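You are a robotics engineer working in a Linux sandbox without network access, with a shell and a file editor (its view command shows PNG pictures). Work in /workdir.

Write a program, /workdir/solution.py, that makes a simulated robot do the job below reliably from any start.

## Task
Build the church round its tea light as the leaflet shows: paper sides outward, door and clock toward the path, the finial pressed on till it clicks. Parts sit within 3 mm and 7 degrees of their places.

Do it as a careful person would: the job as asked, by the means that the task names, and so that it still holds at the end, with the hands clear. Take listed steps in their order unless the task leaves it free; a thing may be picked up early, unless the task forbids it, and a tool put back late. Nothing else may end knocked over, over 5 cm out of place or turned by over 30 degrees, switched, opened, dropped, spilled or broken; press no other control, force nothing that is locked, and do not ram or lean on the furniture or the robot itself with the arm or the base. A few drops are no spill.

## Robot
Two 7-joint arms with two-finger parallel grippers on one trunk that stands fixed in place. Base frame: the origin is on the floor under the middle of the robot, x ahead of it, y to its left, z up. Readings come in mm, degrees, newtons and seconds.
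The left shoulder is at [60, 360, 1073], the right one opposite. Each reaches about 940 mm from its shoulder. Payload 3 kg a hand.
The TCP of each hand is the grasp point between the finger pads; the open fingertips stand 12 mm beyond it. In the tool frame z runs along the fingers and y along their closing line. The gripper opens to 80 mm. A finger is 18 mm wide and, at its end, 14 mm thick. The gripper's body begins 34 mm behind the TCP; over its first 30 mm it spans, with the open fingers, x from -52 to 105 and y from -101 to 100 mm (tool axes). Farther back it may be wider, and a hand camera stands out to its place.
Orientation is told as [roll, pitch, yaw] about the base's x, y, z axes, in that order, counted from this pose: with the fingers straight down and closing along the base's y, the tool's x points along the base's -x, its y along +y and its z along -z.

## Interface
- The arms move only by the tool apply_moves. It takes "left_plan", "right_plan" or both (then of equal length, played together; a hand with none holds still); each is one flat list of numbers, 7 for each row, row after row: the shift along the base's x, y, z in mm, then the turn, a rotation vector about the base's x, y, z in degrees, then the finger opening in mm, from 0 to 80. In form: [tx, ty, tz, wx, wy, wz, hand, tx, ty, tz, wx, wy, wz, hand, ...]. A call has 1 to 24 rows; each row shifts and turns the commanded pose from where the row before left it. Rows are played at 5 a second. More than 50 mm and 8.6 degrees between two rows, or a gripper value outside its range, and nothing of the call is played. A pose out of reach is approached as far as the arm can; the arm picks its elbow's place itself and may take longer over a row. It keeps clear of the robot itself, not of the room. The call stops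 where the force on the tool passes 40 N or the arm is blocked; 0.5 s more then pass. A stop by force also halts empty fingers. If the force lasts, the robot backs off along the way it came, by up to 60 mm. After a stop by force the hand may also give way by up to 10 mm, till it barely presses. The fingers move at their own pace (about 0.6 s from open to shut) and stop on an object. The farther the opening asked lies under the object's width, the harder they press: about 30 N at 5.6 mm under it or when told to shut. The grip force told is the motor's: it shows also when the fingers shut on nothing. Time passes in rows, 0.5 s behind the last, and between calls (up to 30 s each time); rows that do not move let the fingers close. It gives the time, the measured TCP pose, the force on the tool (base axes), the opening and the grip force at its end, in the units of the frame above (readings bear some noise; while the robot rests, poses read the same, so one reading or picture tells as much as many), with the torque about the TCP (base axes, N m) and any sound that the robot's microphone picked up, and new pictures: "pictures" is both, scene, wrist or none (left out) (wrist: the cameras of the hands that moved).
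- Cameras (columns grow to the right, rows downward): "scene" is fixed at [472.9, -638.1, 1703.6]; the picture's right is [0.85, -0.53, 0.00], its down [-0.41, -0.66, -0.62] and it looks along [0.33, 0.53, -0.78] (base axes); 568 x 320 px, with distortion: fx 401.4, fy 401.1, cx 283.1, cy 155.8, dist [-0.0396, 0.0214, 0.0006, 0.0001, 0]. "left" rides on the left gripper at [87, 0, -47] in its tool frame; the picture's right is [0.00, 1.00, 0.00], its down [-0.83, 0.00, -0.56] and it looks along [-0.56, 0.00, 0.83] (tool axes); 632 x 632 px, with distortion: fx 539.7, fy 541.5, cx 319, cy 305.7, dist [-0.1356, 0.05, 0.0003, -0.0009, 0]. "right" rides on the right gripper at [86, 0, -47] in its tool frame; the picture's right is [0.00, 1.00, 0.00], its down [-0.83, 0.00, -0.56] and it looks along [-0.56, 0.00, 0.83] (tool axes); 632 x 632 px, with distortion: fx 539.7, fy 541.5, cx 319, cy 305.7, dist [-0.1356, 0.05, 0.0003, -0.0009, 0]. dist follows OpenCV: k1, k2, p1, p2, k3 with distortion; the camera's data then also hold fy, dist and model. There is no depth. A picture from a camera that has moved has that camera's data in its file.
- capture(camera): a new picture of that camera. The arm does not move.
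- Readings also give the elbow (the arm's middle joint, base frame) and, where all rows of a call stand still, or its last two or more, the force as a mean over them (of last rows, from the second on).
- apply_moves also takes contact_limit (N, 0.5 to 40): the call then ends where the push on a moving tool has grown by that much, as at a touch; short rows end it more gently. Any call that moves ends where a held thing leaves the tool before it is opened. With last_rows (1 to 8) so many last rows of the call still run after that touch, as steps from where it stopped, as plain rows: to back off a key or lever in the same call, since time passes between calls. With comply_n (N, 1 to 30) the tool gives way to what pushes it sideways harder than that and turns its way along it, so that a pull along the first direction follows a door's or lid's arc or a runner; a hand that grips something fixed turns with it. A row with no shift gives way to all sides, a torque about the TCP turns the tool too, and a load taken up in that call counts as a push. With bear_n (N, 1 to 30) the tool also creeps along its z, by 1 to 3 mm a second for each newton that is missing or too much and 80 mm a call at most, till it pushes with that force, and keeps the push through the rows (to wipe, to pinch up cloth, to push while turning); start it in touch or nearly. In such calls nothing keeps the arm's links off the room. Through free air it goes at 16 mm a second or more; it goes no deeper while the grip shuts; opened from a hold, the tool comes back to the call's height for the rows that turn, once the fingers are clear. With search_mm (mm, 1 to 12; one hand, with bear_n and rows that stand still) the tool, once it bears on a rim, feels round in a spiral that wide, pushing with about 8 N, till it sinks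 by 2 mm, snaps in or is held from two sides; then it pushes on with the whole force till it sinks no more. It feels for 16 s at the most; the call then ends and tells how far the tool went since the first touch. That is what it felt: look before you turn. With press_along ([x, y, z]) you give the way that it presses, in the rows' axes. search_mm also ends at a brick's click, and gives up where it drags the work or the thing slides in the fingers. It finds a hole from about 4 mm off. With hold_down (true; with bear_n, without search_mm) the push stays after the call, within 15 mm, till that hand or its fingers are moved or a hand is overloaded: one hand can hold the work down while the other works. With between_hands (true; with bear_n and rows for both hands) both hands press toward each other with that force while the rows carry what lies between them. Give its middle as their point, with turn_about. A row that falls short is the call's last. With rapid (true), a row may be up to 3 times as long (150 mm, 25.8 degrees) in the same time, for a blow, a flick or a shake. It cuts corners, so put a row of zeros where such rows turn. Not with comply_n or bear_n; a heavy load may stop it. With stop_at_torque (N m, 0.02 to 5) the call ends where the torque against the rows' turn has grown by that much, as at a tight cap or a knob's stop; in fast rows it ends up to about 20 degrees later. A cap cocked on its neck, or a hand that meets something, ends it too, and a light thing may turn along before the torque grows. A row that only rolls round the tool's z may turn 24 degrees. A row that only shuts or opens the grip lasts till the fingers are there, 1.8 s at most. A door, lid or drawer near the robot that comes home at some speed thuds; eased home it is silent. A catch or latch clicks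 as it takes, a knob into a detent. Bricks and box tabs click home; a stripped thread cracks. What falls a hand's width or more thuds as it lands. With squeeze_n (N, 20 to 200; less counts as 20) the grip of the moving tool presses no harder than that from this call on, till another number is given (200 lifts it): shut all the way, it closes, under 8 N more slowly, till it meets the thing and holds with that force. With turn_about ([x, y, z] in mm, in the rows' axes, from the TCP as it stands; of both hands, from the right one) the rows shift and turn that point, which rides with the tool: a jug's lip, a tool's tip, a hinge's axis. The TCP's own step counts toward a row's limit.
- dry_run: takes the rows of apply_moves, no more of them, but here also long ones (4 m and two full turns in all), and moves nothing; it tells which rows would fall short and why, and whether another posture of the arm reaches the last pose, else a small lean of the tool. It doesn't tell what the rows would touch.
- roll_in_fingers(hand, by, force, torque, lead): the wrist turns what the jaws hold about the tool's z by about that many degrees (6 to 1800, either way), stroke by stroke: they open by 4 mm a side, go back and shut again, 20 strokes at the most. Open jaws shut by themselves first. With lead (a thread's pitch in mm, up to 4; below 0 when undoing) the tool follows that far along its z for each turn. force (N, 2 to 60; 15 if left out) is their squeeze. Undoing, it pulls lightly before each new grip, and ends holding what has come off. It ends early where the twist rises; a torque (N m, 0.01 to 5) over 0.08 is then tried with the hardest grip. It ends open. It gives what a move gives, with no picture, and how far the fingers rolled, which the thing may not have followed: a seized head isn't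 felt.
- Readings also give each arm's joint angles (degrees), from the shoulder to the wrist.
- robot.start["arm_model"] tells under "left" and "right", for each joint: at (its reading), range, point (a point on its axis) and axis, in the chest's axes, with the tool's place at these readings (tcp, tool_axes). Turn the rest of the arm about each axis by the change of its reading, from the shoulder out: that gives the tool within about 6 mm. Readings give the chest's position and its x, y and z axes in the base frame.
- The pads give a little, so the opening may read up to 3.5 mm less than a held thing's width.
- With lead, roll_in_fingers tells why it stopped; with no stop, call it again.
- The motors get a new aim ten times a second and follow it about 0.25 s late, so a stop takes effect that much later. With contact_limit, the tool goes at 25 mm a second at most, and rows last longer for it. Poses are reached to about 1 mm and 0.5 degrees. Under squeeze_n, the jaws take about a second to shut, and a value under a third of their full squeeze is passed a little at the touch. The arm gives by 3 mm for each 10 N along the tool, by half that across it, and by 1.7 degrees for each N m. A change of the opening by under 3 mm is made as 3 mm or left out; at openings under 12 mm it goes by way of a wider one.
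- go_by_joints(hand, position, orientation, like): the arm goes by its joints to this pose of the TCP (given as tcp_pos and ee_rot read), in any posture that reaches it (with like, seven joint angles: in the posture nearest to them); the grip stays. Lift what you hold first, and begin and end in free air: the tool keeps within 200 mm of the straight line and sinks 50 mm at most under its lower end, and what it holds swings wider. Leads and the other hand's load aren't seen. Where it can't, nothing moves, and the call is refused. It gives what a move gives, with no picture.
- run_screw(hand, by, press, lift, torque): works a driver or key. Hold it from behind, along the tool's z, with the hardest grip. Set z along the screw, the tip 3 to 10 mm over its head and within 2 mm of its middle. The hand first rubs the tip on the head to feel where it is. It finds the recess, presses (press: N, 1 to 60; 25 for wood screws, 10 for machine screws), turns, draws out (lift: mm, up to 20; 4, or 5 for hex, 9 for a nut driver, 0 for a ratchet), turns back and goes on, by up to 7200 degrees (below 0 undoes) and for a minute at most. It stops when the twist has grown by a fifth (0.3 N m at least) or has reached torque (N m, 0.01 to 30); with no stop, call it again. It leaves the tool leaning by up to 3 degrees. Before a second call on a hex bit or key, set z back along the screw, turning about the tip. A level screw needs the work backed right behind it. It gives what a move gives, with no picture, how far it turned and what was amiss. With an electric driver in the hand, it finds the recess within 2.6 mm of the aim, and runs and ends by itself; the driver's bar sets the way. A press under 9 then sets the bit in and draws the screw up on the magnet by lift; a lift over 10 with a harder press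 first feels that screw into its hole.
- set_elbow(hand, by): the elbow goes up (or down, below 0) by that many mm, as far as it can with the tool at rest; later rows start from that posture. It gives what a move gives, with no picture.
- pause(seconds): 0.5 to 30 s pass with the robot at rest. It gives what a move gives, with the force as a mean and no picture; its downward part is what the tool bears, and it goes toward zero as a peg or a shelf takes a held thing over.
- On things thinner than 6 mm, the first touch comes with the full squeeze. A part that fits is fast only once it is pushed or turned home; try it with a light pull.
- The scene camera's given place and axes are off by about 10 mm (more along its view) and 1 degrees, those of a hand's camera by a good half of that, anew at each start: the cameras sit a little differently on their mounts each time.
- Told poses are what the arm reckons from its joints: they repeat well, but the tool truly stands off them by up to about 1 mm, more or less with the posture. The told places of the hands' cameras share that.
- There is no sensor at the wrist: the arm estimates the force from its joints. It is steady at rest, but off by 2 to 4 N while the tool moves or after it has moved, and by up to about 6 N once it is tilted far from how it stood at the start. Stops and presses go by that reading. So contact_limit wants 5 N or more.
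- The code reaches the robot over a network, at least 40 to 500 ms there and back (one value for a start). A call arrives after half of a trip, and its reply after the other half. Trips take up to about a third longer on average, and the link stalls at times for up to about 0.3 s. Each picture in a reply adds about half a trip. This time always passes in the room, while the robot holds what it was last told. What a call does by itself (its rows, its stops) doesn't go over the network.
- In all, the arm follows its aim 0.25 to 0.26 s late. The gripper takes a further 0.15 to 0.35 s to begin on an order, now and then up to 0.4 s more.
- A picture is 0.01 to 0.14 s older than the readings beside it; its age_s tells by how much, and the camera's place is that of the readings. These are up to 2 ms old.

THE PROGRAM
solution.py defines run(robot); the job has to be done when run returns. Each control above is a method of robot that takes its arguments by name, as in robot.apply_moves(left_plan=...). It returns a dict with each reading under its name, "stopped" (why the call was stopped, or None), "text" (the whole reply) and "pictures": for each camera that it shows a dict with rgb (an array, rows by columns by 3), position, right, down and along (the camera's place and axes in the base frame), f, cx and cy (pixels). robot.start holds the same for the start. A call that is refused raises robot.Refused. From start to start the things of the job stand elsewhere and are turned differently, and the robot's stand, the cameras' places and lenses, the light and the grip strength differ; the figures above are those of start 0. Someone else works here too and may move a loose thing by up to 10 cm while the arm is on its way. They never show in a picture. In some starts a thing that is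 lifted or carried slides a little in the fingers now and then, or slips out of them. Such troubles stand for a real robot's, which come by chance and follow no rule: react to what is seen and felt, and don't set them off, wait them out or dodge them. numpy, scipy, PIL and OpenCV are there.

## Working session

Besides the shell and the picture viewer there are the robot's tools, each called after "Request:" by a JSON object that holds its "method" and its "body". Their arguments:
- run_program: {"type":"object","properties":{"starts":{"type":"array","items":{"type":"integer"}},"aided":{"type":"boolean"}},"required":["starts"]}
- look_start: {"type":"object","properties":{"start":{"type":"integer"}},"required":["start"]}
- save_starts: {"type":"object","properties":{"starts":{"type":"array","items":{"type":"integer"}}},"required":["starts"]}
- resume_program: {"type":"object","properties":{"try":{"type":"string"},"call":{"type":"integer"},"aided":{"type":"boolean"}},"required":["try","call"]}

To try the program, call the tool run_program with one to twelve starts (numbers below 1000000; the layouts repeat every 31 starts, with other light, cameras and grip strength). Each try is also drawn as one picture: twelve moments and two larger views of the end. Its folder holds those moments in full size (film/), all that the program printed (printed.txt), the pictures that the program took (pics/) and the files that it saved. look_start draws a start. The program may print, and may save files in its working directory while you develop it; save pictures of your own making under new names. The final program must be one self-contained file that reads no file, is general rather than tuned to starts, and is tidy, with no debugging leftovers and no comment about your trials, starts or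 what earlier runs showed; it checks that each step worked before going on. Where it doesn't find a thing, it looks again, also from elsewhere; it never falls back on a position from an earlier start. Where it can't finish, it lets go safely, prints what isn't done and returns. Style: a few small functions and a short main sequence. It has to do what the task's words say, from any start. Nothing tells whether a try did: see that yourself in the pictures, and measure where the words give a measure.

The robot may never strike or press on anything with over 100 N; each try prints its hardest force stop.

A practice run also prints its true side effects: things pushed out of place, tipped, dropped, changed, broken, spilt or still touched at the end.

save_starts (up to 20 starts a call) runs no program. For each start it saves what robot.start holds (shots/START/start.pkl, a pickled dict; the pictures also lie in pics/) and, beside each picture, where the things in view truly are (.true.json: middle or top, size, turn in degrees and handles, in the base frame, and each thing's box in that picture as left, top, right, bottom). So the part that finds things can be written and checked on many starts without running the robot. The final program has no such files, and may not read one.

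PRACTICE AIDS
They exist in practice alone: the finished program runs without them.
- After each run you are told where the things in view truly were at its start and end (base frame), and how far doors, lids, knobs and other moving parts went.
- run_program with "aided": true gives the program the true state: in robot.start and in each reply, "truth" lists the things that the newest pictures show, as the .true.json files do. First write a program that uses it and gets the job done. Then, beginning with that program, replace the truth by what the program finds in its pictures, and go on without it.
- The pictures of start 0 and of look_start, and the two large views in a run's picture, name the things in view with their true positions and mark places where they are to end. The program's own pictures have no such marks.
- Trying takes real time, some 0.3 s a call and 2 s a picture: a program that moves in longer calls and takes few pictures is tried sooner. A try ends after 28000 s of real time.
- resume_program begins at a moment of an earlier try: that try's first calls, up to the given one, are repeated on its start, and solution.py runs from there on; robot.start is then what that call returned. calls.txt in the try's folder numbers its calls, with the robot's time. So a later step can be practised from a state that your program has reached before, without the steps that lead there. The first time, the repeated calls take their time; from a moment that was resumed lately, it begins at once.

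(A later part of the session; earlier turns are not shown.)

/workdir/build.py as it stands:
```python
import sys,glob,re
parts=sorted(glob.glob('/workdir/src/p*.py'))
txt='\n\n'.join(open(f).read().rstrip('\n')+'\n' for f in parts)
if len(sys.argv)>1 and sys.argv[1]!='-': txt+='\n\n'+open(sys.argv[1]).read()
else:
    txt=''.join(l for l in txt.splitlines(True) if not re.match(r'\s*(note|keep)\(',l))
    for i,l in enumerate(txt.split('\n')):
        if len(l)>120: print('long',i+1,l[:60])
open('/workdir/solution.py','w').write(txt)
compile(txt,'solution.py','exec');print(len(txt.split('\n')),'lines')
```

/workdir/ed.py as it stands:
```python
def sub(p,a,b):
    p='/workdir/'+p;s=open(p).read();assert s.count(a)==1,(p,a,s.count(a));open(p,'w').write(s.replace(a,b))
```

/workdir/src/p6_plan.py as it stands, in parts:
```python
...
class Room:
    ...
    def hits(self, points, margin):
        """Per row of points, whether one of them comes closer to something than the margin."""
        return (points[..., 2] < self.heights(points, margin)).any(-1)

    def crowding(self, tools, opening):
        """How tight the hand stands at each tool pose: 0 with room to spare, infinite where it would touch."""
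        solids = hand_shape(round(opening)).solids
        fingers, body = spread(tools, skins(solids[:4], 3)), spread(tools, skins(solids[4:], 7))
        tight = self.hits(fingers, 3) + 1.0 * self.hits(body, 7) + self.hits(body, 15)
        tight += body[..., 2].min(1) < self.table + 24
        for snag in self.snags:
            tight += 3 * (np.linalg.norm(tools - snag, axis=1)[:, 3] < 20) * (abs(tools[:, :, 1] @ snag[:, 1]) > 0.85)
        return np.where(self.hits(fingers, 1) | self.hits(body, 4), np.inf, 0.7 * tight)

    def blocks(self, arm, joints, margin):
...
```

```bash
cd /workdir && cat src/p9_main.py; sed -n 165,185p runs/049_start2/moves.txt | cut -c1-250; sed -n 310,324p runs/049_start2/moves.txt | cut -c1-250; cat pm.py
```

```text
# ---------------------------------------------------------------- the job


def back_off(bench):
    """After a mishap, bring the hands up, the empty ones open."""
    for arm in bench.arms:
        if not arm.parked:
            if not arm.load:
                arm.set_grip(max(arm.grip, arm.opening + 10))
            if arm.tool[2, 3] < bench.table + 340:
                arm.move(raised(arm.aim, 30), 10)


def regain(bench, thing):
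    """Find a lost thing: a part on its seat, if it was last seen there, else wherever it is."""
    if thing.seat is None:
        return hunt(bench, thing)
    seat = bench.base.T @ thing.seat
    if np.linalg.norm((carry(seat, thing.shape.middle) - thing.middle)[:2]) < 15:
        bench.shift(thing, seat)
        thing.on, thing.done = bench.base, settled(bench, thing, [])
    if thing.lost:
        retrieve(bench, thing)


def advance(bench, part, mishaps):
    """Take the next step toward having a part in its seat; mishaps counts those with it so far."""
    arm = next((arm for arm in bench.arms if arm.load), None)
    lost = [thing for thing in bench.things if thing.lost]
    if lost:
        regain(bench, lost[0])
    elif arm:
        due = bool(measure_hold(bench, arm)) and arm.load is part and not part.unsure
        if arm.load.flat and arm.opening > 30:
            hand_over(bench, arm)
        else:
            put(bench, arm, plan_put(bench, arm, due, mishaps % 2 == 1))
    elif part.done:
        press_home(bench, part)
    elif plans := plan_carry(bench, part):
        pick_plan, put_plan = plans
        if not put_plan.seated:
            take_stock(bench, look_from(bench, UP, put_plan.end[:3, 3], 400))
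        pick(bench, part, pick_plan)
        put(bench, pick_plan.arm, put_plan)
    elif plan := edge_pick(bench, part):
        pick(bench, part, plan)
    else:
        push_aside(bench, part)


def undone(bench):
    return [part for part in bench.parts if not part.done or (part.shape is FINIAL and not bench.clicked)]


def build(bench):
    """Seat the parts in their order, trying again after a mishap."""
    steps, mishaps = collections.Counter(), collections.Counter()
    while undone(bench):
        part = undone(bench)[0]
        steps[part] += 1
        try:
            advance(bench, part, mishaps[part])
        except Trouble as trouble:
            note("TROUBLE", part.name, why=str(trouble))
            mishaps[part] += trouble.weight
            if mishaps[part] > 9:
                raise Trouble(f"{part.name}: {trouble}") from trouble
            with contextlib.suppress(Lost):
                back_off(bench)
        if steps[part] > 24:
            raise Trouble(f"{part.name}: it does not stay in its place")


def review(bench):
    """Look once more at the finial, which tops all the tower, and at the first tree, and mend what is amiss."""
    for part in bench.named("finial"), bench.named("first tree"):
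        part.lost, part.done = True, False
    build(bench)


def set_down(bench, arm):
    """Lay the load down on a free place where the kit lay."""
    room = bench.room()
    tools = np.array([pose(np.r_[place[:2], bench.table + 20]) @ DOWN for place in bench.places])
    cost, postures = rate(arm, room, tools, 80, 130)
    if cost.min() < np.inf:
        travel(bench, arm, postures[cost.argmin()])
        arm.move(tools[cost.argmin()], 3, contact_limit=7)
        let_go(arm)


def clear_hands(bench):
    for arm in sorted(bench.arms, key=lambda arm: arm.parked):
        with contextlib.suppress(Trouble):
            if arm.load:
                set_down(bench, arm)
    for arm in bench.arms:
        with contextlib.suppress(Trouble):
            park(bench, arm)


def run(robot):
    bench = Bench(robot)
    try:
        survey(bench)
        build(bench)
        review(bench)
    except (Trouble, ValueError, robot.Refused) as trouble:
        note("CRASH", "", why=repr(trouble))
        print(f"Not done: {', '.join(part.name for part in undone(bench))} ({trouble}).")
    clear_hands(bench)
144 apply left 296.5 [561.9, 235.0, 925.2] [0.2, -0.1, -20.1] [15.9, 7.2, -1.9, 133.4, 0.1, 39.3, -6.2] 0.0 [0.1, -0.3, 0.0]  
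145 apply left 297.2 [559.4, 232.8, 924.9] [0.2, -0.1, -20.2] [16.1, 6.9, -1.8, 133.8, 0.0, 39.2, -5.8] 0.0 [0.8, -0.1, 0.8]  
146 apply left 299.0 [558.9, 232.9, 990.1] [0.2, -0.1, -20.1] [16.0, 0.2, -1.6, 131.1, -0.2, 48.5, -5.6] 0.0 [-0.4, 0.0, -0.3]  
147 apply left 300.2 [559.0, 232.9, 990.1] [0.2, -0.1, -20.1] [16.0, 0.2, -1.6, 131.1, -0.2, 48.6, -5.6] 10.0 [-0.3, 0.1, -0.5]  
148 apply left 301.6 [559.0, 232.6, 1019.9] [0.2, -0.1, -20.1] [15.9, -2.2, -1.5, 129.2, -0.3, 52.9, -5.6] 10.0 [-0.1, 0.2, 0.8]  
149 apply left 303.1 [559.2, 232.5, 1059.8] [0.2, -0.1, -20.1] [15.8, -4.9, -1.4, 126.0, -0.3, 58.7, -5.5] 10.0 [-0.5, -0.2, -0.2]  
150 apply left 305.1 [559.1, 232.5, 1059.8] [0.2, -0.1, -20.1] [15.8, -4.9, -1.4, 126.0, -0.3, 58.8, -5.5] 80.0 [-0.6, -0.2, -0.1]  
151 go_by left 306.4 [558.9, 232.5, 1110.9] [0.2, -0.2, -20.1] [15.7, -7.3, -1.3, 121.1, -0.4, 66.0, -5.5] 80.0 [-0.8, 0.3, 0.3]  
152 go_by left 308.6 [563.5, 386.2, 1168.4] [0.0, -0.2, -59.9] [-1.8, -10.5, -1.1, 116.0, 0.0, 74.3, -62.8] 80.0 [-0.2, 0.2, -1.1]  
153 go_by left 309.4 [563.7, 385.8, 1168.2] [0.0, -0.2, -59.8] [-1.8, -10.5, -1.1, 116.1, -0.1, 74.3, -62.7] 80.0 [-0.2, 0.1, -1.1]  
154 apply left 310.4 [563.7, 385.8, 1168.2] [0.1, -0.2, -59.8] [-1.8, -10.5, -1.1, 116.1, -0.1, 74.3, -62.7] 80.0 [-0.2, 0.2, -1.1]  
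   truth [('church base', [652.0, -32.0, 951.0], -90.0, 0), ('battery tea light', [707.0, -375.0, 928.0], 99.0, 0), ('window wall', [606.0, 281.0, 913.0], 177.0, 90), ('window wall', [652.0, -80.0, 963.0], 0.0, 0), ('red door gable', [677.0, 173.0, 9
155 apply left 311.6 [563.7, 385.9, 1168.2] [0.1, -0.2, -59.8] [-1.8, -10.5, -1.1, 116.1, -0.1, 74.3, -62.7] 80.0 [-0.3, 0.2, -1.0]  
156 go_by left 313.9 [544.3, 317.3, 1168.5] [0.0, 0.1, -20.0] [4.7, -13.5, 0.3, 119.1, 0.0, 74.4, -15.0] 80.0 [0.5, 0.2, -0.8]  
157 go_by left 315.8 [515.6, 254.2, 1168.4] [-0.1, 0.1, 20.1] [10.3, -16.8, 2.4, 122.4, 0.9, 74.5, 32.5] 80.0 [-1.1, 0.6, -0.2]  
158 go_by left 316.6 [515.7, 253.9, 1168.2] [-0.1, 0.2, 20.0] [10.3, -16.7, 2.4, 122.4, 0.9, 74.5, 32.4] 80.0 [-1.1, 0.7, 0.0]  
159 apply left 317.6 [515.7, 254.0, 1168.2] [-0.1, 0.2, 20.0] [10.3, -16.7, 2.4, 122.4, 0.9, 74.5, 32.4] 80.0 [-1.1, 0.8, 0.0]  
   truth [('church base', [652.0, -32.0, 951.0], -90.0, 0), ('battery tea light', [707.0, -375.0, 928.0], 99.0, 0), ('window wall', [606.0, 281.0, 913.0], 177.0, 90), ('window wall', [652.0, -80.0, 963.0], 0.0, 0), ('red door gable', [677.0, 173.0, 9
160 apply left 318.8 [515.7, 253.9, 1168.2] [-0.1, 0.2, 20.0] [10.3, -16.7, 2.4, 122.4, 0.9, 74.5, 32.4] 80.0 [-1.1, 0.8, -0.1]  
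161 go_by left 320.9 [559.1, 221.1, 1172.0] [0.0, 0.3, 50.1] [13.2, -7.9, 2.1, 112.7, 0.5, 75.4, 65.2] 80.0 [-1.0, 0.2, 0.2]  
162 go_by left 322.4 [599.2, 183.2, 1168.4] [0.1, -0.1, 80.0] [13.5, 0.9, 4.7, 103.0, -0.1, 76.3, 98.2] 80.0 [-1.4, 0.0, 0.0]  
269 apply left 551.8 [587.1, 173.9, 1168.5] [-0.1, 0.0, 79.9] [15.0, -0.8, 4.5, 105.0, 0.0, 75.6, 99.3] 80.0 [-1.4, 1.7, -1.1]  
   truth [('church base', [652.0, -32.0, 951.0], -90.0, 0), ('battery tea light', [707.0, -375.0, 928.0], 99.0, 0), ('window wall', [606.0, 281.0, 913.0], 177.0, 90), ('window wall', [652.0, -80.0, 963.0], 0.0, 0), ('red door gable', [677.0, 173.0, 9
270 apply left 563.3 [587.1, 173.9, 1168.5] [-0.1, 0.0, 79.9] [15.0, -0.8, 4.5, 105.0, 0.0, 75.6, 99.3] 80.0 [-1.2, 1.7, -1.2]  
271 go_by left 565.8 [575.5, 239.4, 1126.6] [-0.1, -0.3, 29.8] [12.7, -5.4, 0.5, 116.6, -0.2, 68.5, 43.1] 80.0 [-0.2, 0.6, 0.9]  
272 go_by left 567.9 [549.9, 301.0, 1083.1] [0.1, -0.1, -20.2] [7.6, -9.8, -0.7, 127.9, -0.2, 61.7, -13.2] 80.0 [-0.2, 1.1, 1.3]  
273 apply left 568.9 [550.0, 301.1, 1082.8] [0.1, 0.0, -20.1] [7.6, -9.7, -0.7, 127.9, -0.2, 61.7, -13.1] 80.0 [-0.1, 1.3, 1.2]  
   truth [('church base', [652.0, -32.0, 951.0], -90.0, 0), ('battery tea light', [707.0, -375.0, 928.0], 99.0, 0), ('window wall', [606.0, 281.0, 913.0], 177.0, 90), ('window wall', [652.0, -80.0, 963.0], 0.0, 0), ('red door gable', [677.0, 173.0, 9
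274 apply left 570.1 [550.0, 301.1, 1082.9] [0.1, 0.0, -20.1] [7.6, -9.7, -0.7, 127.9, -0.2, 61.7, -13.1] 80.0 [-0.1, 1.3, 1.3]  
275 go_by left 572.6 [588.6, 288.1, 1087.2] [0.2, 0.2, -80.1] [10.7, -3.2, -2.9, 120.0, -0.5, 63.1, -72.0] 80.0 [-0.7, 0.9, 0.0]  
276 go_by left 574.8 [625.3, 274.7, 1086.5] [-0.5, 0.2, -140.2] [10.8, 3.6, -2.2, 111.7, -0.4, 64.9, -131.4] 80.0 [-1.3, 2.1, 0.0]  
277 go_by left 577.0 [660.8, 261.1, 1082.5] [-0.3, 0.0, 160.0] [8.1, 10.0, 1.4, 103.9, -0.6, 66.0, -190.2] 80.0 [-0.6, 0.4, 0.6]  
278 go_by left 577.8 [660.8, 261.2, 1082.6] [-0.3, 0.0, 160.1] [8.1, 10.0, 1.4, 103.9, -0.6, 66.0, -190.1] 80.0 [-0.7, 0.5, 0.6]  
279 apply left 578.8 [660.8, 261.2, 1082.6] [-0.3, 0.0, 160.1] [8.1, 10.0, 1.4, 103.9, -0.6, 66.0, -190.1] 80.0 [-0.6, 0.5, 0.6]  
   truth [('church base', [652.0, -32.0, 951.0], -90.0, 0), ('battery tea light', [707.0, -375.0, 928.0], 99.0, 0), ('window wall', [606.0, 281.0, 913.0], 177.0, 90), ('window wall', [652.0, -80.0, 963.0], 0.0, 0), ('red door gable', [677.0, 173.0, 9
280 apply left 592.6 [660.8, 261.2, 1082.6] [-0.3, 0.0, 160.1] [8.1, 10.0, 1.4, 103.9, -0.6, 66.0, -190.1] 74.0 [-0.7, 0.6, 0.6]  
# montage of a run's own pictures: pm.py RUN_startN SIZE n...
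import sys,glob,cv2,numpy as np,json
d=sys.argv[1];size=int(sys.argv[2]);ims=[]
for n in sys.argv[3:]:
    f=sorted(glob.glob(f'runs/{d}/pics/{int(n):03d}_*.png'))[0];im=cv2.resize(cv2.imread(f)[::-1,::-1].copy(),(size,size),interpolation=cv2.INTER_AREA)
    j=json.load(open(f[:-4]+'.json'))
    cv2.putText(im,f.split('/')[-1][:-4]+' '+str([int(x) for x in j['position']]),(5,size-8),0,.5,(0,255,255),2);ims.append(im)
c=2 if len(ims) in(2,4) else min(3,len(ims))
while len(ims)%c: ims.append(ims[0]*0)
cv2.imwrite('my/a.png',np.vstack([np.hstack(ims[i:i+c]) for i in range(0,len(ims),c)]))
```

```bash
cd /workdir && grep -v truth runs/049_start2/moves.txt | awk '$1>=174 && $1<=186 || $1>=315 && $1<=324' | cut -c1-260; ls runs/049_start2/pics | head -80 | tr '\n' ' '
```

```text
174 go_by left 350.0 [660.3, 261.0, 1081.4] [-0.3, 0.0, 160.0] [5.2, 10.0, 4.5, 104.1, -1.2, 65.9, -189.9] 80.0 [0.5, -0.2, -1.4]  
175 apply left 351.0 [660.3, 261.0, 1081.4] [-0.3, 0.0, 160.0] [5.2, 10.0, 4.5, 104.1, -1.2, 65.9, -189.8] 80.0 [0.5, -0.2, -1.4]  
176 apply left 363.6 [660.3, 261.0, 1081.4] [-0.3, 0.0, 160.0] [5.2, 10.0, 4.5, 104.1, -1.2, 65.9, -189.8] 74.0 [0.7, -0.1, -1.4]  
177 go_by left 366.1 [567.1, 283.0, 1107.8] [0.0, 0.0, 176.5] [4.7, -7.5, 3.8, 121.7, 0.5, 65.8, -175.3] 74.0 [-0.2, 0.5, 0.2]  
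178 go_by left 367.8 [567.1, 283.4, 1058.2] [0.0, 0.0, 176.5] [4.8, -5.1, 3.8, 126.5, 0.3, 58.6, -175.2] 74.0 [1.0, 1.3, 0.1]  
179 apply left 371.4 [567.2, 283.3, 988.1] [0.0, 0.0, 176.5] [4.9, 0.1, 3.8, 131.5, -0.1, 48.3, -174.9] 74.0 [-1.3, 0.9, 1.1]  
180 apply left 372.4 [567.2, 283.3, 988.4] [0.0, 0.0, 176.5] [4.9, 0.1, 3.8, 131.6, -0.1, 48.3, -174.9] 74.0 [-1.3, 0.9, 1.1]  
181 apply left 374.2 [566.5, 283.4, 967.6] [-0.7, 0.2, 176.5] [4.9, 1.9, 3.8, 132.8, -1.2, 45.1, -173.9] 74.0 [-1.5, 1.3, -0.3]  
182 apply left 376.3 [567.3, 283.3, 939.7] [-0.6, -0.3, 176.5] [4.8, 5.1, 3.9, 133.4, -1.4, 41.8, -173.8] 74.0 [-0.4, 1.2, -0.5]  stopped in row 8 (left hand): the force on the tool changed by as much as was asked; the c
183 apply left 377.5 [567.2, 283.3, 939.7] [-0.6, -0.3, 176.5] [4.8, 5.1, 3.9, 133.5, -1.4, 41.8, -173.8] 80.0 [-0.9, 1.1, -1.1]  
184 apply left 378.7 [566.9, 283.5, 969.5] [-0.6, -0.2, 176.5] [4.8, 2.0, 4.0, 132.3, -0.9, 46.0, -174.1] 80.0 [-0.4, 0.9, -0.5]  
185 apply left 380.8 [567.2, 283.7, 1059.6] [-0.6, -0.2, 176.5] [4.8, -5.0, 3.9, 126.2, -0.3, 59.1, -174.8] 80.0 [0.1, 1.1, -1.2]  
186 apply left 381.6 [567.2, 283.7, 1059.5] [-0.6, -0.3, 176.5] [4.8, -5.0, 3.9, 126.2, -0.3, 59.2, -174.8] 80.0 [0.0, 1.1, -1.0]  
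315 apply left 658.6 [660.4, 262.0, 1082.6] [-0.1, 0.0, 160.1] [9.3, 10.0, 0.0, 104.0, -0.1, 66.0, -190.6] 80.0 [0.0, 1.4, -1.3]  
316 apply left 670.7 [660.4, 262.0, 1082.6] [-0.1, 0.0, 160.1] [9.3, 10.0, 0.0, 104.0, -0.1, 66.0, -190.6] 74.0 [-0.2, 1.5, -1.1]  
317 go_by left 673.1 [566.9, 283.5, 1108.1] [0.3, 0.7, 176.5] [9.0, -7.9, -0.4, 122.3, 0.2, 64.9, -175.1] 74.0 [-0.7, 1.2, -0.6]  
318 go_by left 674.9 [567.1, 284.3, 1058.7] [0.3, 0.7, 176.5] [9.0, -5.5, -0.5, 127.1, 0.2, 57.7, -175.2] 74.0 [0.5, 1.0, 0.7]  
319 apply left 678.5 [566.4, 283.7, 987.8] [0.3, 0.7, 176.4] [9.0, -0.3, -0.5, 132.3, 0.3, 47.2, -175.3] 74.0 [0.1, 0.0, -0.4]  
320 apply left 679.4 [566.5, 283.9, 987.8] [0.3, 0.7, 176.5] [9.0, -0.3, -0.5, 132.3, 0.3, 47.2, -175.3] 74.0 [0.0, 0.0, 0.1]  
321 apply left 681.3 [566.5, 284.0, 969.3] [0.3, 0.7, 176.5] [9.0, 1.5, -0.5, 133.2, 0.4, 44.5, -175.3] 74.0 [0.2, 0.7, 0.7]  
322 apply left 683.4 [566.2, 284.3, 940.4] [0.1, 0.7, 176.5] [8.9, 4.5, -0.4, 134.4, 0.2, 40.4, -175.2] 74.0 [0.3, 1.3, 0.9]  stopped in row 8 (left hand): the force on the tool changed by as much as was asked; the c
323 apply left 684.4 [566.1, 284.3, 940.4] [0.2, 0.7, 176.5] [8.9, 4.5, -0.4, 134.4, 0.2, 40.4, -175.2] 80.0 [0.2, 1.4, 0.4]  
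324 apply left 685.8 [566.5, 284.6, 970.5] [0.2, 0.7, 176.5] [8.8, 1.3, -0.3, 133.2, 0.2, 44.7, -175.2] 80.0 [0.1, 0.2, 0.4]  
000_left.json 000_left.png 000_right.json 000_right.png 000_scene.json 000_scene.png 006_right.json 006_right.png 009_right.json 009_right.png 015_left.json 015_left.png 018_left.json 018_left.png 027_left.json 027_left.png 032_left.json 032_left.png 037_left.json 037_left.png 040_left.json 040_left.png 049_right.json 049_right.png 052_right.json 052_right.png 055_right.json 055_right.png 059_right.json 059_right.png 070_left.json 070_left.png 095_left.json 095_left.png 101_left.json 101_left.png 107_left.json 107_left.png 113_left.json 113_left.png 120_left.json 120_left.png 131_left.json 131_left.png 147_left.json 147_left.png 163_left.json 163_left.png 185_left.json 185_left.png 190_left.json 190_left.png 196_left.json 196_left.png 202_left.json 202_left.png 208_left.json 208_left.png 214_left.json 214_left.png 225_left.json 225_left.png 229_left.json 229_left.png 234_left.json 234_left.png 240_left.json 240_left.png 245_left.json 245_left.png 251_left.json 251_left.png 261_left.json 261_left.png 266_left.json 266_left.png 271_left.json 271_left.png 277_left.json 277_left.png 
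```

```bash
cd /workdir && python3 pm.py 049_start2 500 214 234 && cat src/p5_arm.py
```

```text
# ---------------------------------------------------------------- arms

BALL = unit(np.array([p for p in np.ndindex(5, 5, 5) if 0 in p or 4 in p]) - 2.0)
FOREARM = ((0, 0, 55), (0, 40, 55), (0, 80, 53), (55, 90, 42), (105, 85, 42), (155, 60, 48), (210, 20, 58),
           (265, 0, 60), (320, 0, 60), (375, 0, 60))


class Trouble(Exception):
    """A step did not go as planned. The weight tells how much of the patience for a part that uses up."""

    def __init__(self, why, weight=1):
        super().__init__(why)
        self.weight = weight


class Lost(Trouble):
    """A thing is not where it was thought to be, and has to be looked for."""

    def __init__(self, why, *things, weight=1):
        super().__init__(why, weight)
        for thing in things:
            thing.lost = True


class Chain:
    """An arm's kinematics, for many postures at once."""

    def __init__(self, model, chest):
        self.zero = np.array(model["at"], float)
        self.points = carry(chest, model["point"])
        self.axes = unit(np.array(model["axis"], float)) @ chest[:3, :3].T
        self.home = chest @ frame(model["tcp"], model["tool_axes"])
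        low, high = np.array(model["range"], float).T
        self.low = np.maximum(low + 5, [-160, -70, -65, 33, -115, -20, -360])
        self.high = np.minimum(high - 5, [160, 85, 65, 165, 115, 170, 360])

    def forward(self, joints):
        """Tool poses, and the points and axes of the joints."""
        turn, shift, points, axes = np.eye(3)[None], np.zeros((len(joints), 3)), [], []
        for angle, point, axis in zip((joints - self.zero).T, self.points, self.axes):
            points.append(turn @ point + shift)
            axes.append(turn @ axis + 0 * shift)
            turn = turn @ Rotation.from_rotvec(np.outer(angle, axis), degrees=True).as_matrix()
            shift = points[-1] - turn @ point
        tools = np.tile(np.eye(4), (len(joints), 1, 1))
        tools[:, :3, :3], tools[:, :3, 3] = turn, shift
        return tools @ self.home, np.stack(points, 1), np.stack(axes, 1)

    def follow(self, targets, joints, rounds=16):
        """Postures for the targets, reached from the given ones, and which of them got there."""
        joints, reached, busy = np.array(joints, float), np.zeros(len(targets), bool), np.arange(len(targets))
        for _ in range(rounds):
            now, wanted = joints[busy], targets[busy]
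            tools, points, axes = self.forward(now)
            turn = Rotation.from_matrix(wanted[:, :3, :3] @ tools[:, :3, :3].transpose(0, 2, 1))
            error = np.hstack([wanted[:, :3, 3] - tools[:, :3, 3], 3 * turn.as_rotvec(degrees=True)])
            reached[busy] = np.linalg.norm(error, axis=1) < 0.5
            slopes = np.concatenate([np.radians(np.cross(axes, tools[:, None, :3, 3] - points)), 3 * axes], 2)
            ease = np.tile([1, 1, 0.15, 1, 0.6, 1, 1], (len(now), 1))
            for _ in range(2):
                eased = slopes * ease[..., None]
                step = (eased @ np.linalg.solve(slopes.transpose(0, 2, 1) @ eased + 0.1 * np.eye(6),
                                                error[..., None]))[..., 0]
                ease[((now >= self.high) & (step > 0)) | ((now <= self.low) & (step < 0))] = 1e-4
            step *= np.minimum(1, 25 / (abs(step).max(1, keepdims=True) + 1e-9))
            joints[busy] = np.where(reached[busy, None], now, np.clip(now + step, self.low, self.high))
            busy = busy[~reached[busy]]
            if not len(busy):
                break
        return joints, reached

    def strain(self, joints):
        """How awkward postures are: near their limits, stretched or twisted."""
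        room = np.minimum(joints - self.low, self.high - joints)
        return (np.clip(1 - room / 20, 0, 1) ** 2).sum(1) * 2 + (joints[:, 2] / 50) ** 2 + (joints[:, 4] / 90) ** 2

    def outline(self, joints):
        """Tool poses, and points on balls that stand for the forearm and the wrist."""
        tools, points, axes = self.forward(joints)
        wrist, down = points[:, 5], tools[:, :3, 2]
        along = axes[:, 4] * np.sign(self.axes[4] @ (self.points[5] - self.points[3]))
        inward = unit(np.cross(points[:, 6] - wrist, down)) * np.sign(self.axes[0, 2])
        balls = [(wrist - back * along + aside * inward, radius) for back, aside, radius in FOREARM]
        balls += [(tools[:, :3, 3] - back * down, 46) for back in (150, 190, 230, 260)]
        return tools, np.concatenate([centre[:, None] + radius * BALL for centre, radius in balls], 1)

    def solve(self, targets, barred=None):
        """The easiest posture for each target and its strain, which is infinite where there is none."""
        reach = targets[:, :3, 3] - 200 * targets[:, :3, 2] - self.points[0]
        swing = np.degrees(np.arctan2(reach[:, 1], reach[:, 0])) * np.sign(self.axes[0, 2])
        seeds = np.array([[-0.6 * elbow, 20, elbow, 90, 0, 70, wrist] for elbow in (0, -40, 40)
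                          for wrist in (-160, -45, 70)])[:, None] + np.outer(swing, np.eye(7)[0])
        joints, reached = self.follow(np.tile(targets, (len(seeds), 1, 1)), seeds.reshape(-1, 7), 20)
        if barred and reached.any():
            reached[reached] = ~barred(joints[reached])
        strain = np.where(reached, self.strain(joints), np.inf).reshape(len(seeds), -1)
        return joints.reshape(seeds.shape)[strain.argmin(0), np.arange(len(targets))], strain.min(0)


class Arm:
    """One arm with its gripper. Its camera stands at tool @ mount and its load, if any, at tool @ hold.
    Moves count from aim, the commanded pose, which is kept in step with the readings.
    Bumps are the postures in which it has met something on its way."""

    def __init__(self, robot, name):
        start, picture = robot.start, robot.start["pictures"][name]
        self.robot, self.name, self.side = robot, name, 1 if name == "left" else -1
        self.chain = Chain(start["arm_model"][name], frame(start["chest position"], start["chest axes"]))
        self.calibrated, self.parked, self.load, self.hold, self.aim, self.clicks = False, False, None, None, None, 0
        self.bumps = np.zeros((0, 7))
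        self.read(start)
        self.mount = inv(self.tool) @ frame(picture["position"], [picture[k] for k in ("right", "down", "along")])
        self.grip = min(80.0, self.opening)

    def read(self, reply):
        self.reply = reply
        self.tool = pose(reply[f"{self.name}_tcp_pos"], *reply[f"{self.name}_ee_rot"]) @ DOWN
        self.joints = np.array(reply[f"{self.name}_joint angles"], float)
        self.opening = float(reply[f"{self.name}_opening"])
        self.push = float(reply[f"{self.name}_contact_force"][2])
        self.clicks += any(sound in str(reply.get("heard")) for sound in ("snap", "click"))
        if reply["stopped"] or "out of reach" in reply["text"] or self.aim is None:
            self.aim = self.tool.copy()
        elif abs(self.push) < 8:
            self.aim = self.aim @ twist(0.6 * untwist(inv(self.aim) @ self.tool))
        if self.load and (self.opening < 1.5 or "left the tool" in str(reply["stopped"])):
            thing, self.load = self.load, None
            thing.last = self.tool @ self.hold
            raise Lost("it slipped out of the fingers", thing)

    def trace(self, poses, **options):
        """Pass through poses, one a row; False if the move was stopped."""
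        for done in range(0, len(poses), 24):
            plan = []
            for T in poses[done:done + 24]:
                plan += [*(T - self.aim)[:3, 3].tolist(), *untwist(T @ inv(self.aim))[3:].tolist(), self.grip]
                self.aim = T.copy()
            try:
                self.read(self.robot.apply_moves(**{f"{self.name}_plan": plan}, **options))
            except self.robot.Refused as refusal:
                self.aim = self.tool.copy()
                raise Trouble(f"a move was refused: {refusal}") from refusal
            if self.reply["stopped"]:
                return False
        return True

    def move(self, T, pace, **options):
        """Go straight to a pose at pace mm a row; False if the move was stopped."""
        way, (length, angle) = untwist(inv(self.aim) @ T), gap(self.aim, T)
        count = 1 + int(max(length / pace, angle / min(7, pace / 2)))
        return self.trace([self.aim @ twist(way * (i + 1) / count) for i in range(count)], **options)

    def go(self, T, pace=15.0, **options):
        if max(gap(self.aim, T)) > 0.1 and not self.move(T, pace, **options):
            raise Trouble(f"the {self.name} hand met something")

    def descend(self, T):
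        """Go to a pose through air that should be free, ready to stop at a touch."""
        self.go(T, 5, contact_limit=12)

    def swing(self, joints):
        """Go by the joints into a posture or, if the robot refuses that, by rows along the same way."""
        far = abs(joints - self.joints).max()
        if far < 1:
            return
        tool = self.chain.forward(joints[None])[0][0]
        angles = Rotation.from_matrix((tool @ DOWN)[:3, :3]).as_euler("xyz", degrees=True)
        try:
            reply = self.robot.go_by_joints(hand=self.name, position=tool[:3, 3].tolist(),
                                            orientation=angles.tolist(), like=joints.tolist())
            self.aim = tool
            self.read(reply)
        except self.robot.Refused:
            note("refused", self.name, at=self.joints.round(), to=joints.round())
            self.trace(self.chain.forward(np.linspace(self.joints, joints, int(far / 1.5) + 3)[1:])[0])
        if self.reply["stopped"]:
            self.bumps = np.vstack([self.bumps, self.joints])
            raise Trouble(f"the {self.name} arm met something")

        self.grip = float(np.clip(opening, 0, 80))
        self.trace([self.aim])

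    def look(self):
        self.trace([self.aim] * 2, pictures="wrist")
        picture = self.reply["pictures"].get(self.name) or self.robot.capture(camera=self.name)["pictures"][self.name]
        return View(picture, self.tool, self.mount, [(hand_shape(round(self.opening), False), self.tool)])
```

View /workdir/my/a.png

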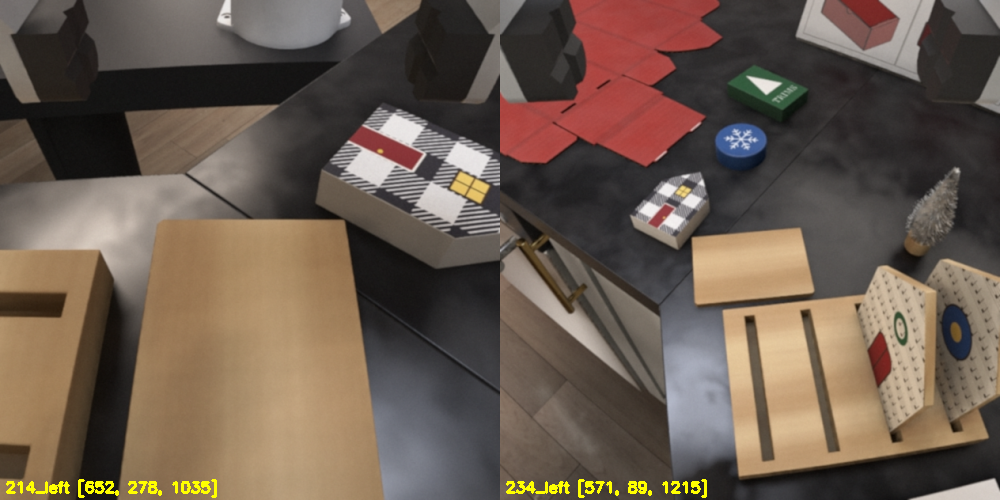

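```bash
cd /workdir && python3 - <<'E'
from ed import sub
sub('src/p6_plan.py','''        for snag in self.snags:
            tight += 3 * (np.linalg.norm(tools - snag, axis=1)[:, 3] < 20) * (abs(tools[:, :, 1] @ snag[:, 1]) > 0.85)
        return np.where(self.hits(fingers, 1) | self.hits(body, 4), np.inf, 0.7 * tight)
''','''        snagged = sum((np.linalg.norm(tools - snag, axis=1)[:, 3] < 20) & (abs(tools[:, :, 1] @ snag[:, 1]) > 0.85)
                      for snag in self.snags)
        return np.where(self.hits(fingers, 1) | self.hits(body, 4) | (snagged > 1), np.inf, 0.7 * tight + 2 * snagged)
''')
E
python3 build.py x_log.py && cat sm.py | head -60
```

```text
2237 lines
import sys,glob,re
# short summary of logs: only the unusual lines
for d in sorted(glob.glob(f'/workdir/runs/{sys.argv[1]}*')):
    if len(sys.argv)>2 and d.split('start')[-1] not in sys.argv[2:]: continue
    out=d.split('/')[-1]+':';cur='';said=None;rum=0
    for l in open(d+'/log.txt'):
        l=re.sub(r' +',' ',l.rstrip()).replace('[ ','[').replace(' ]',']').replace(' window','')
        w=l.split()
        if not w: continue
        if w[0].isdigit() and w[1] in('closer','rummage'): w=w[1:]
        if w[0]=='plan':
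            cur=' '.join(w[1:-5])+'@'+w[-5]+w[-4]+w[-2][:-2]+' via'*(w[-1]=='True')
            if w[-1]=='True' or said and said.split('@')[0]==cur.split('@')[0]: out+=(' >'+cur.split('@')[1] if said and said.split('@')[0]==cur.split('@')[0] else f'\n  {cur}');said=cur
            continue
        odd=w[0] in('TROUBLE','replan','SLID','OFF','MOVED','REACH','CRASH','Not','rim','refused','seek','File','gone','closer','rummage','push','INJECT') or 'Error' in l
        if w[0]=='cpu': out+=' cpu'+w[1]
        if w[0]=='HEARD' and 'snap' in l: out+=' snap'
        if odd:
            if said!=cur: out+='\n  '+cur;said=cur
            if w[0]=='TROUBLE': l='!'+re.sub(r'^TROUBLE [a-z ]*','',l).replace('it slipped out of the fingers','slip')
            if w[0]=='MOVED': l=re.sub(r'\[.*?\] ','',l,count=1).replace('MOVED','M').replace('.','').replace(' call ','@')
            if w[0]=='rummage': l='r'+w[1][1:]
            if w[0]=='closer': l=f'c{l.split()[0]}:{w[1][1:]} t{float(w[2]):.0f} '+re.sub(r'\.\d*','',' '.join(w[3:]))
            out+='|'+l.strip()[:100 if w[0]!='Not' else 200].replace('tilt ','t')
    print('\n'.join(x[:640] for x in out.split('\n')))
```

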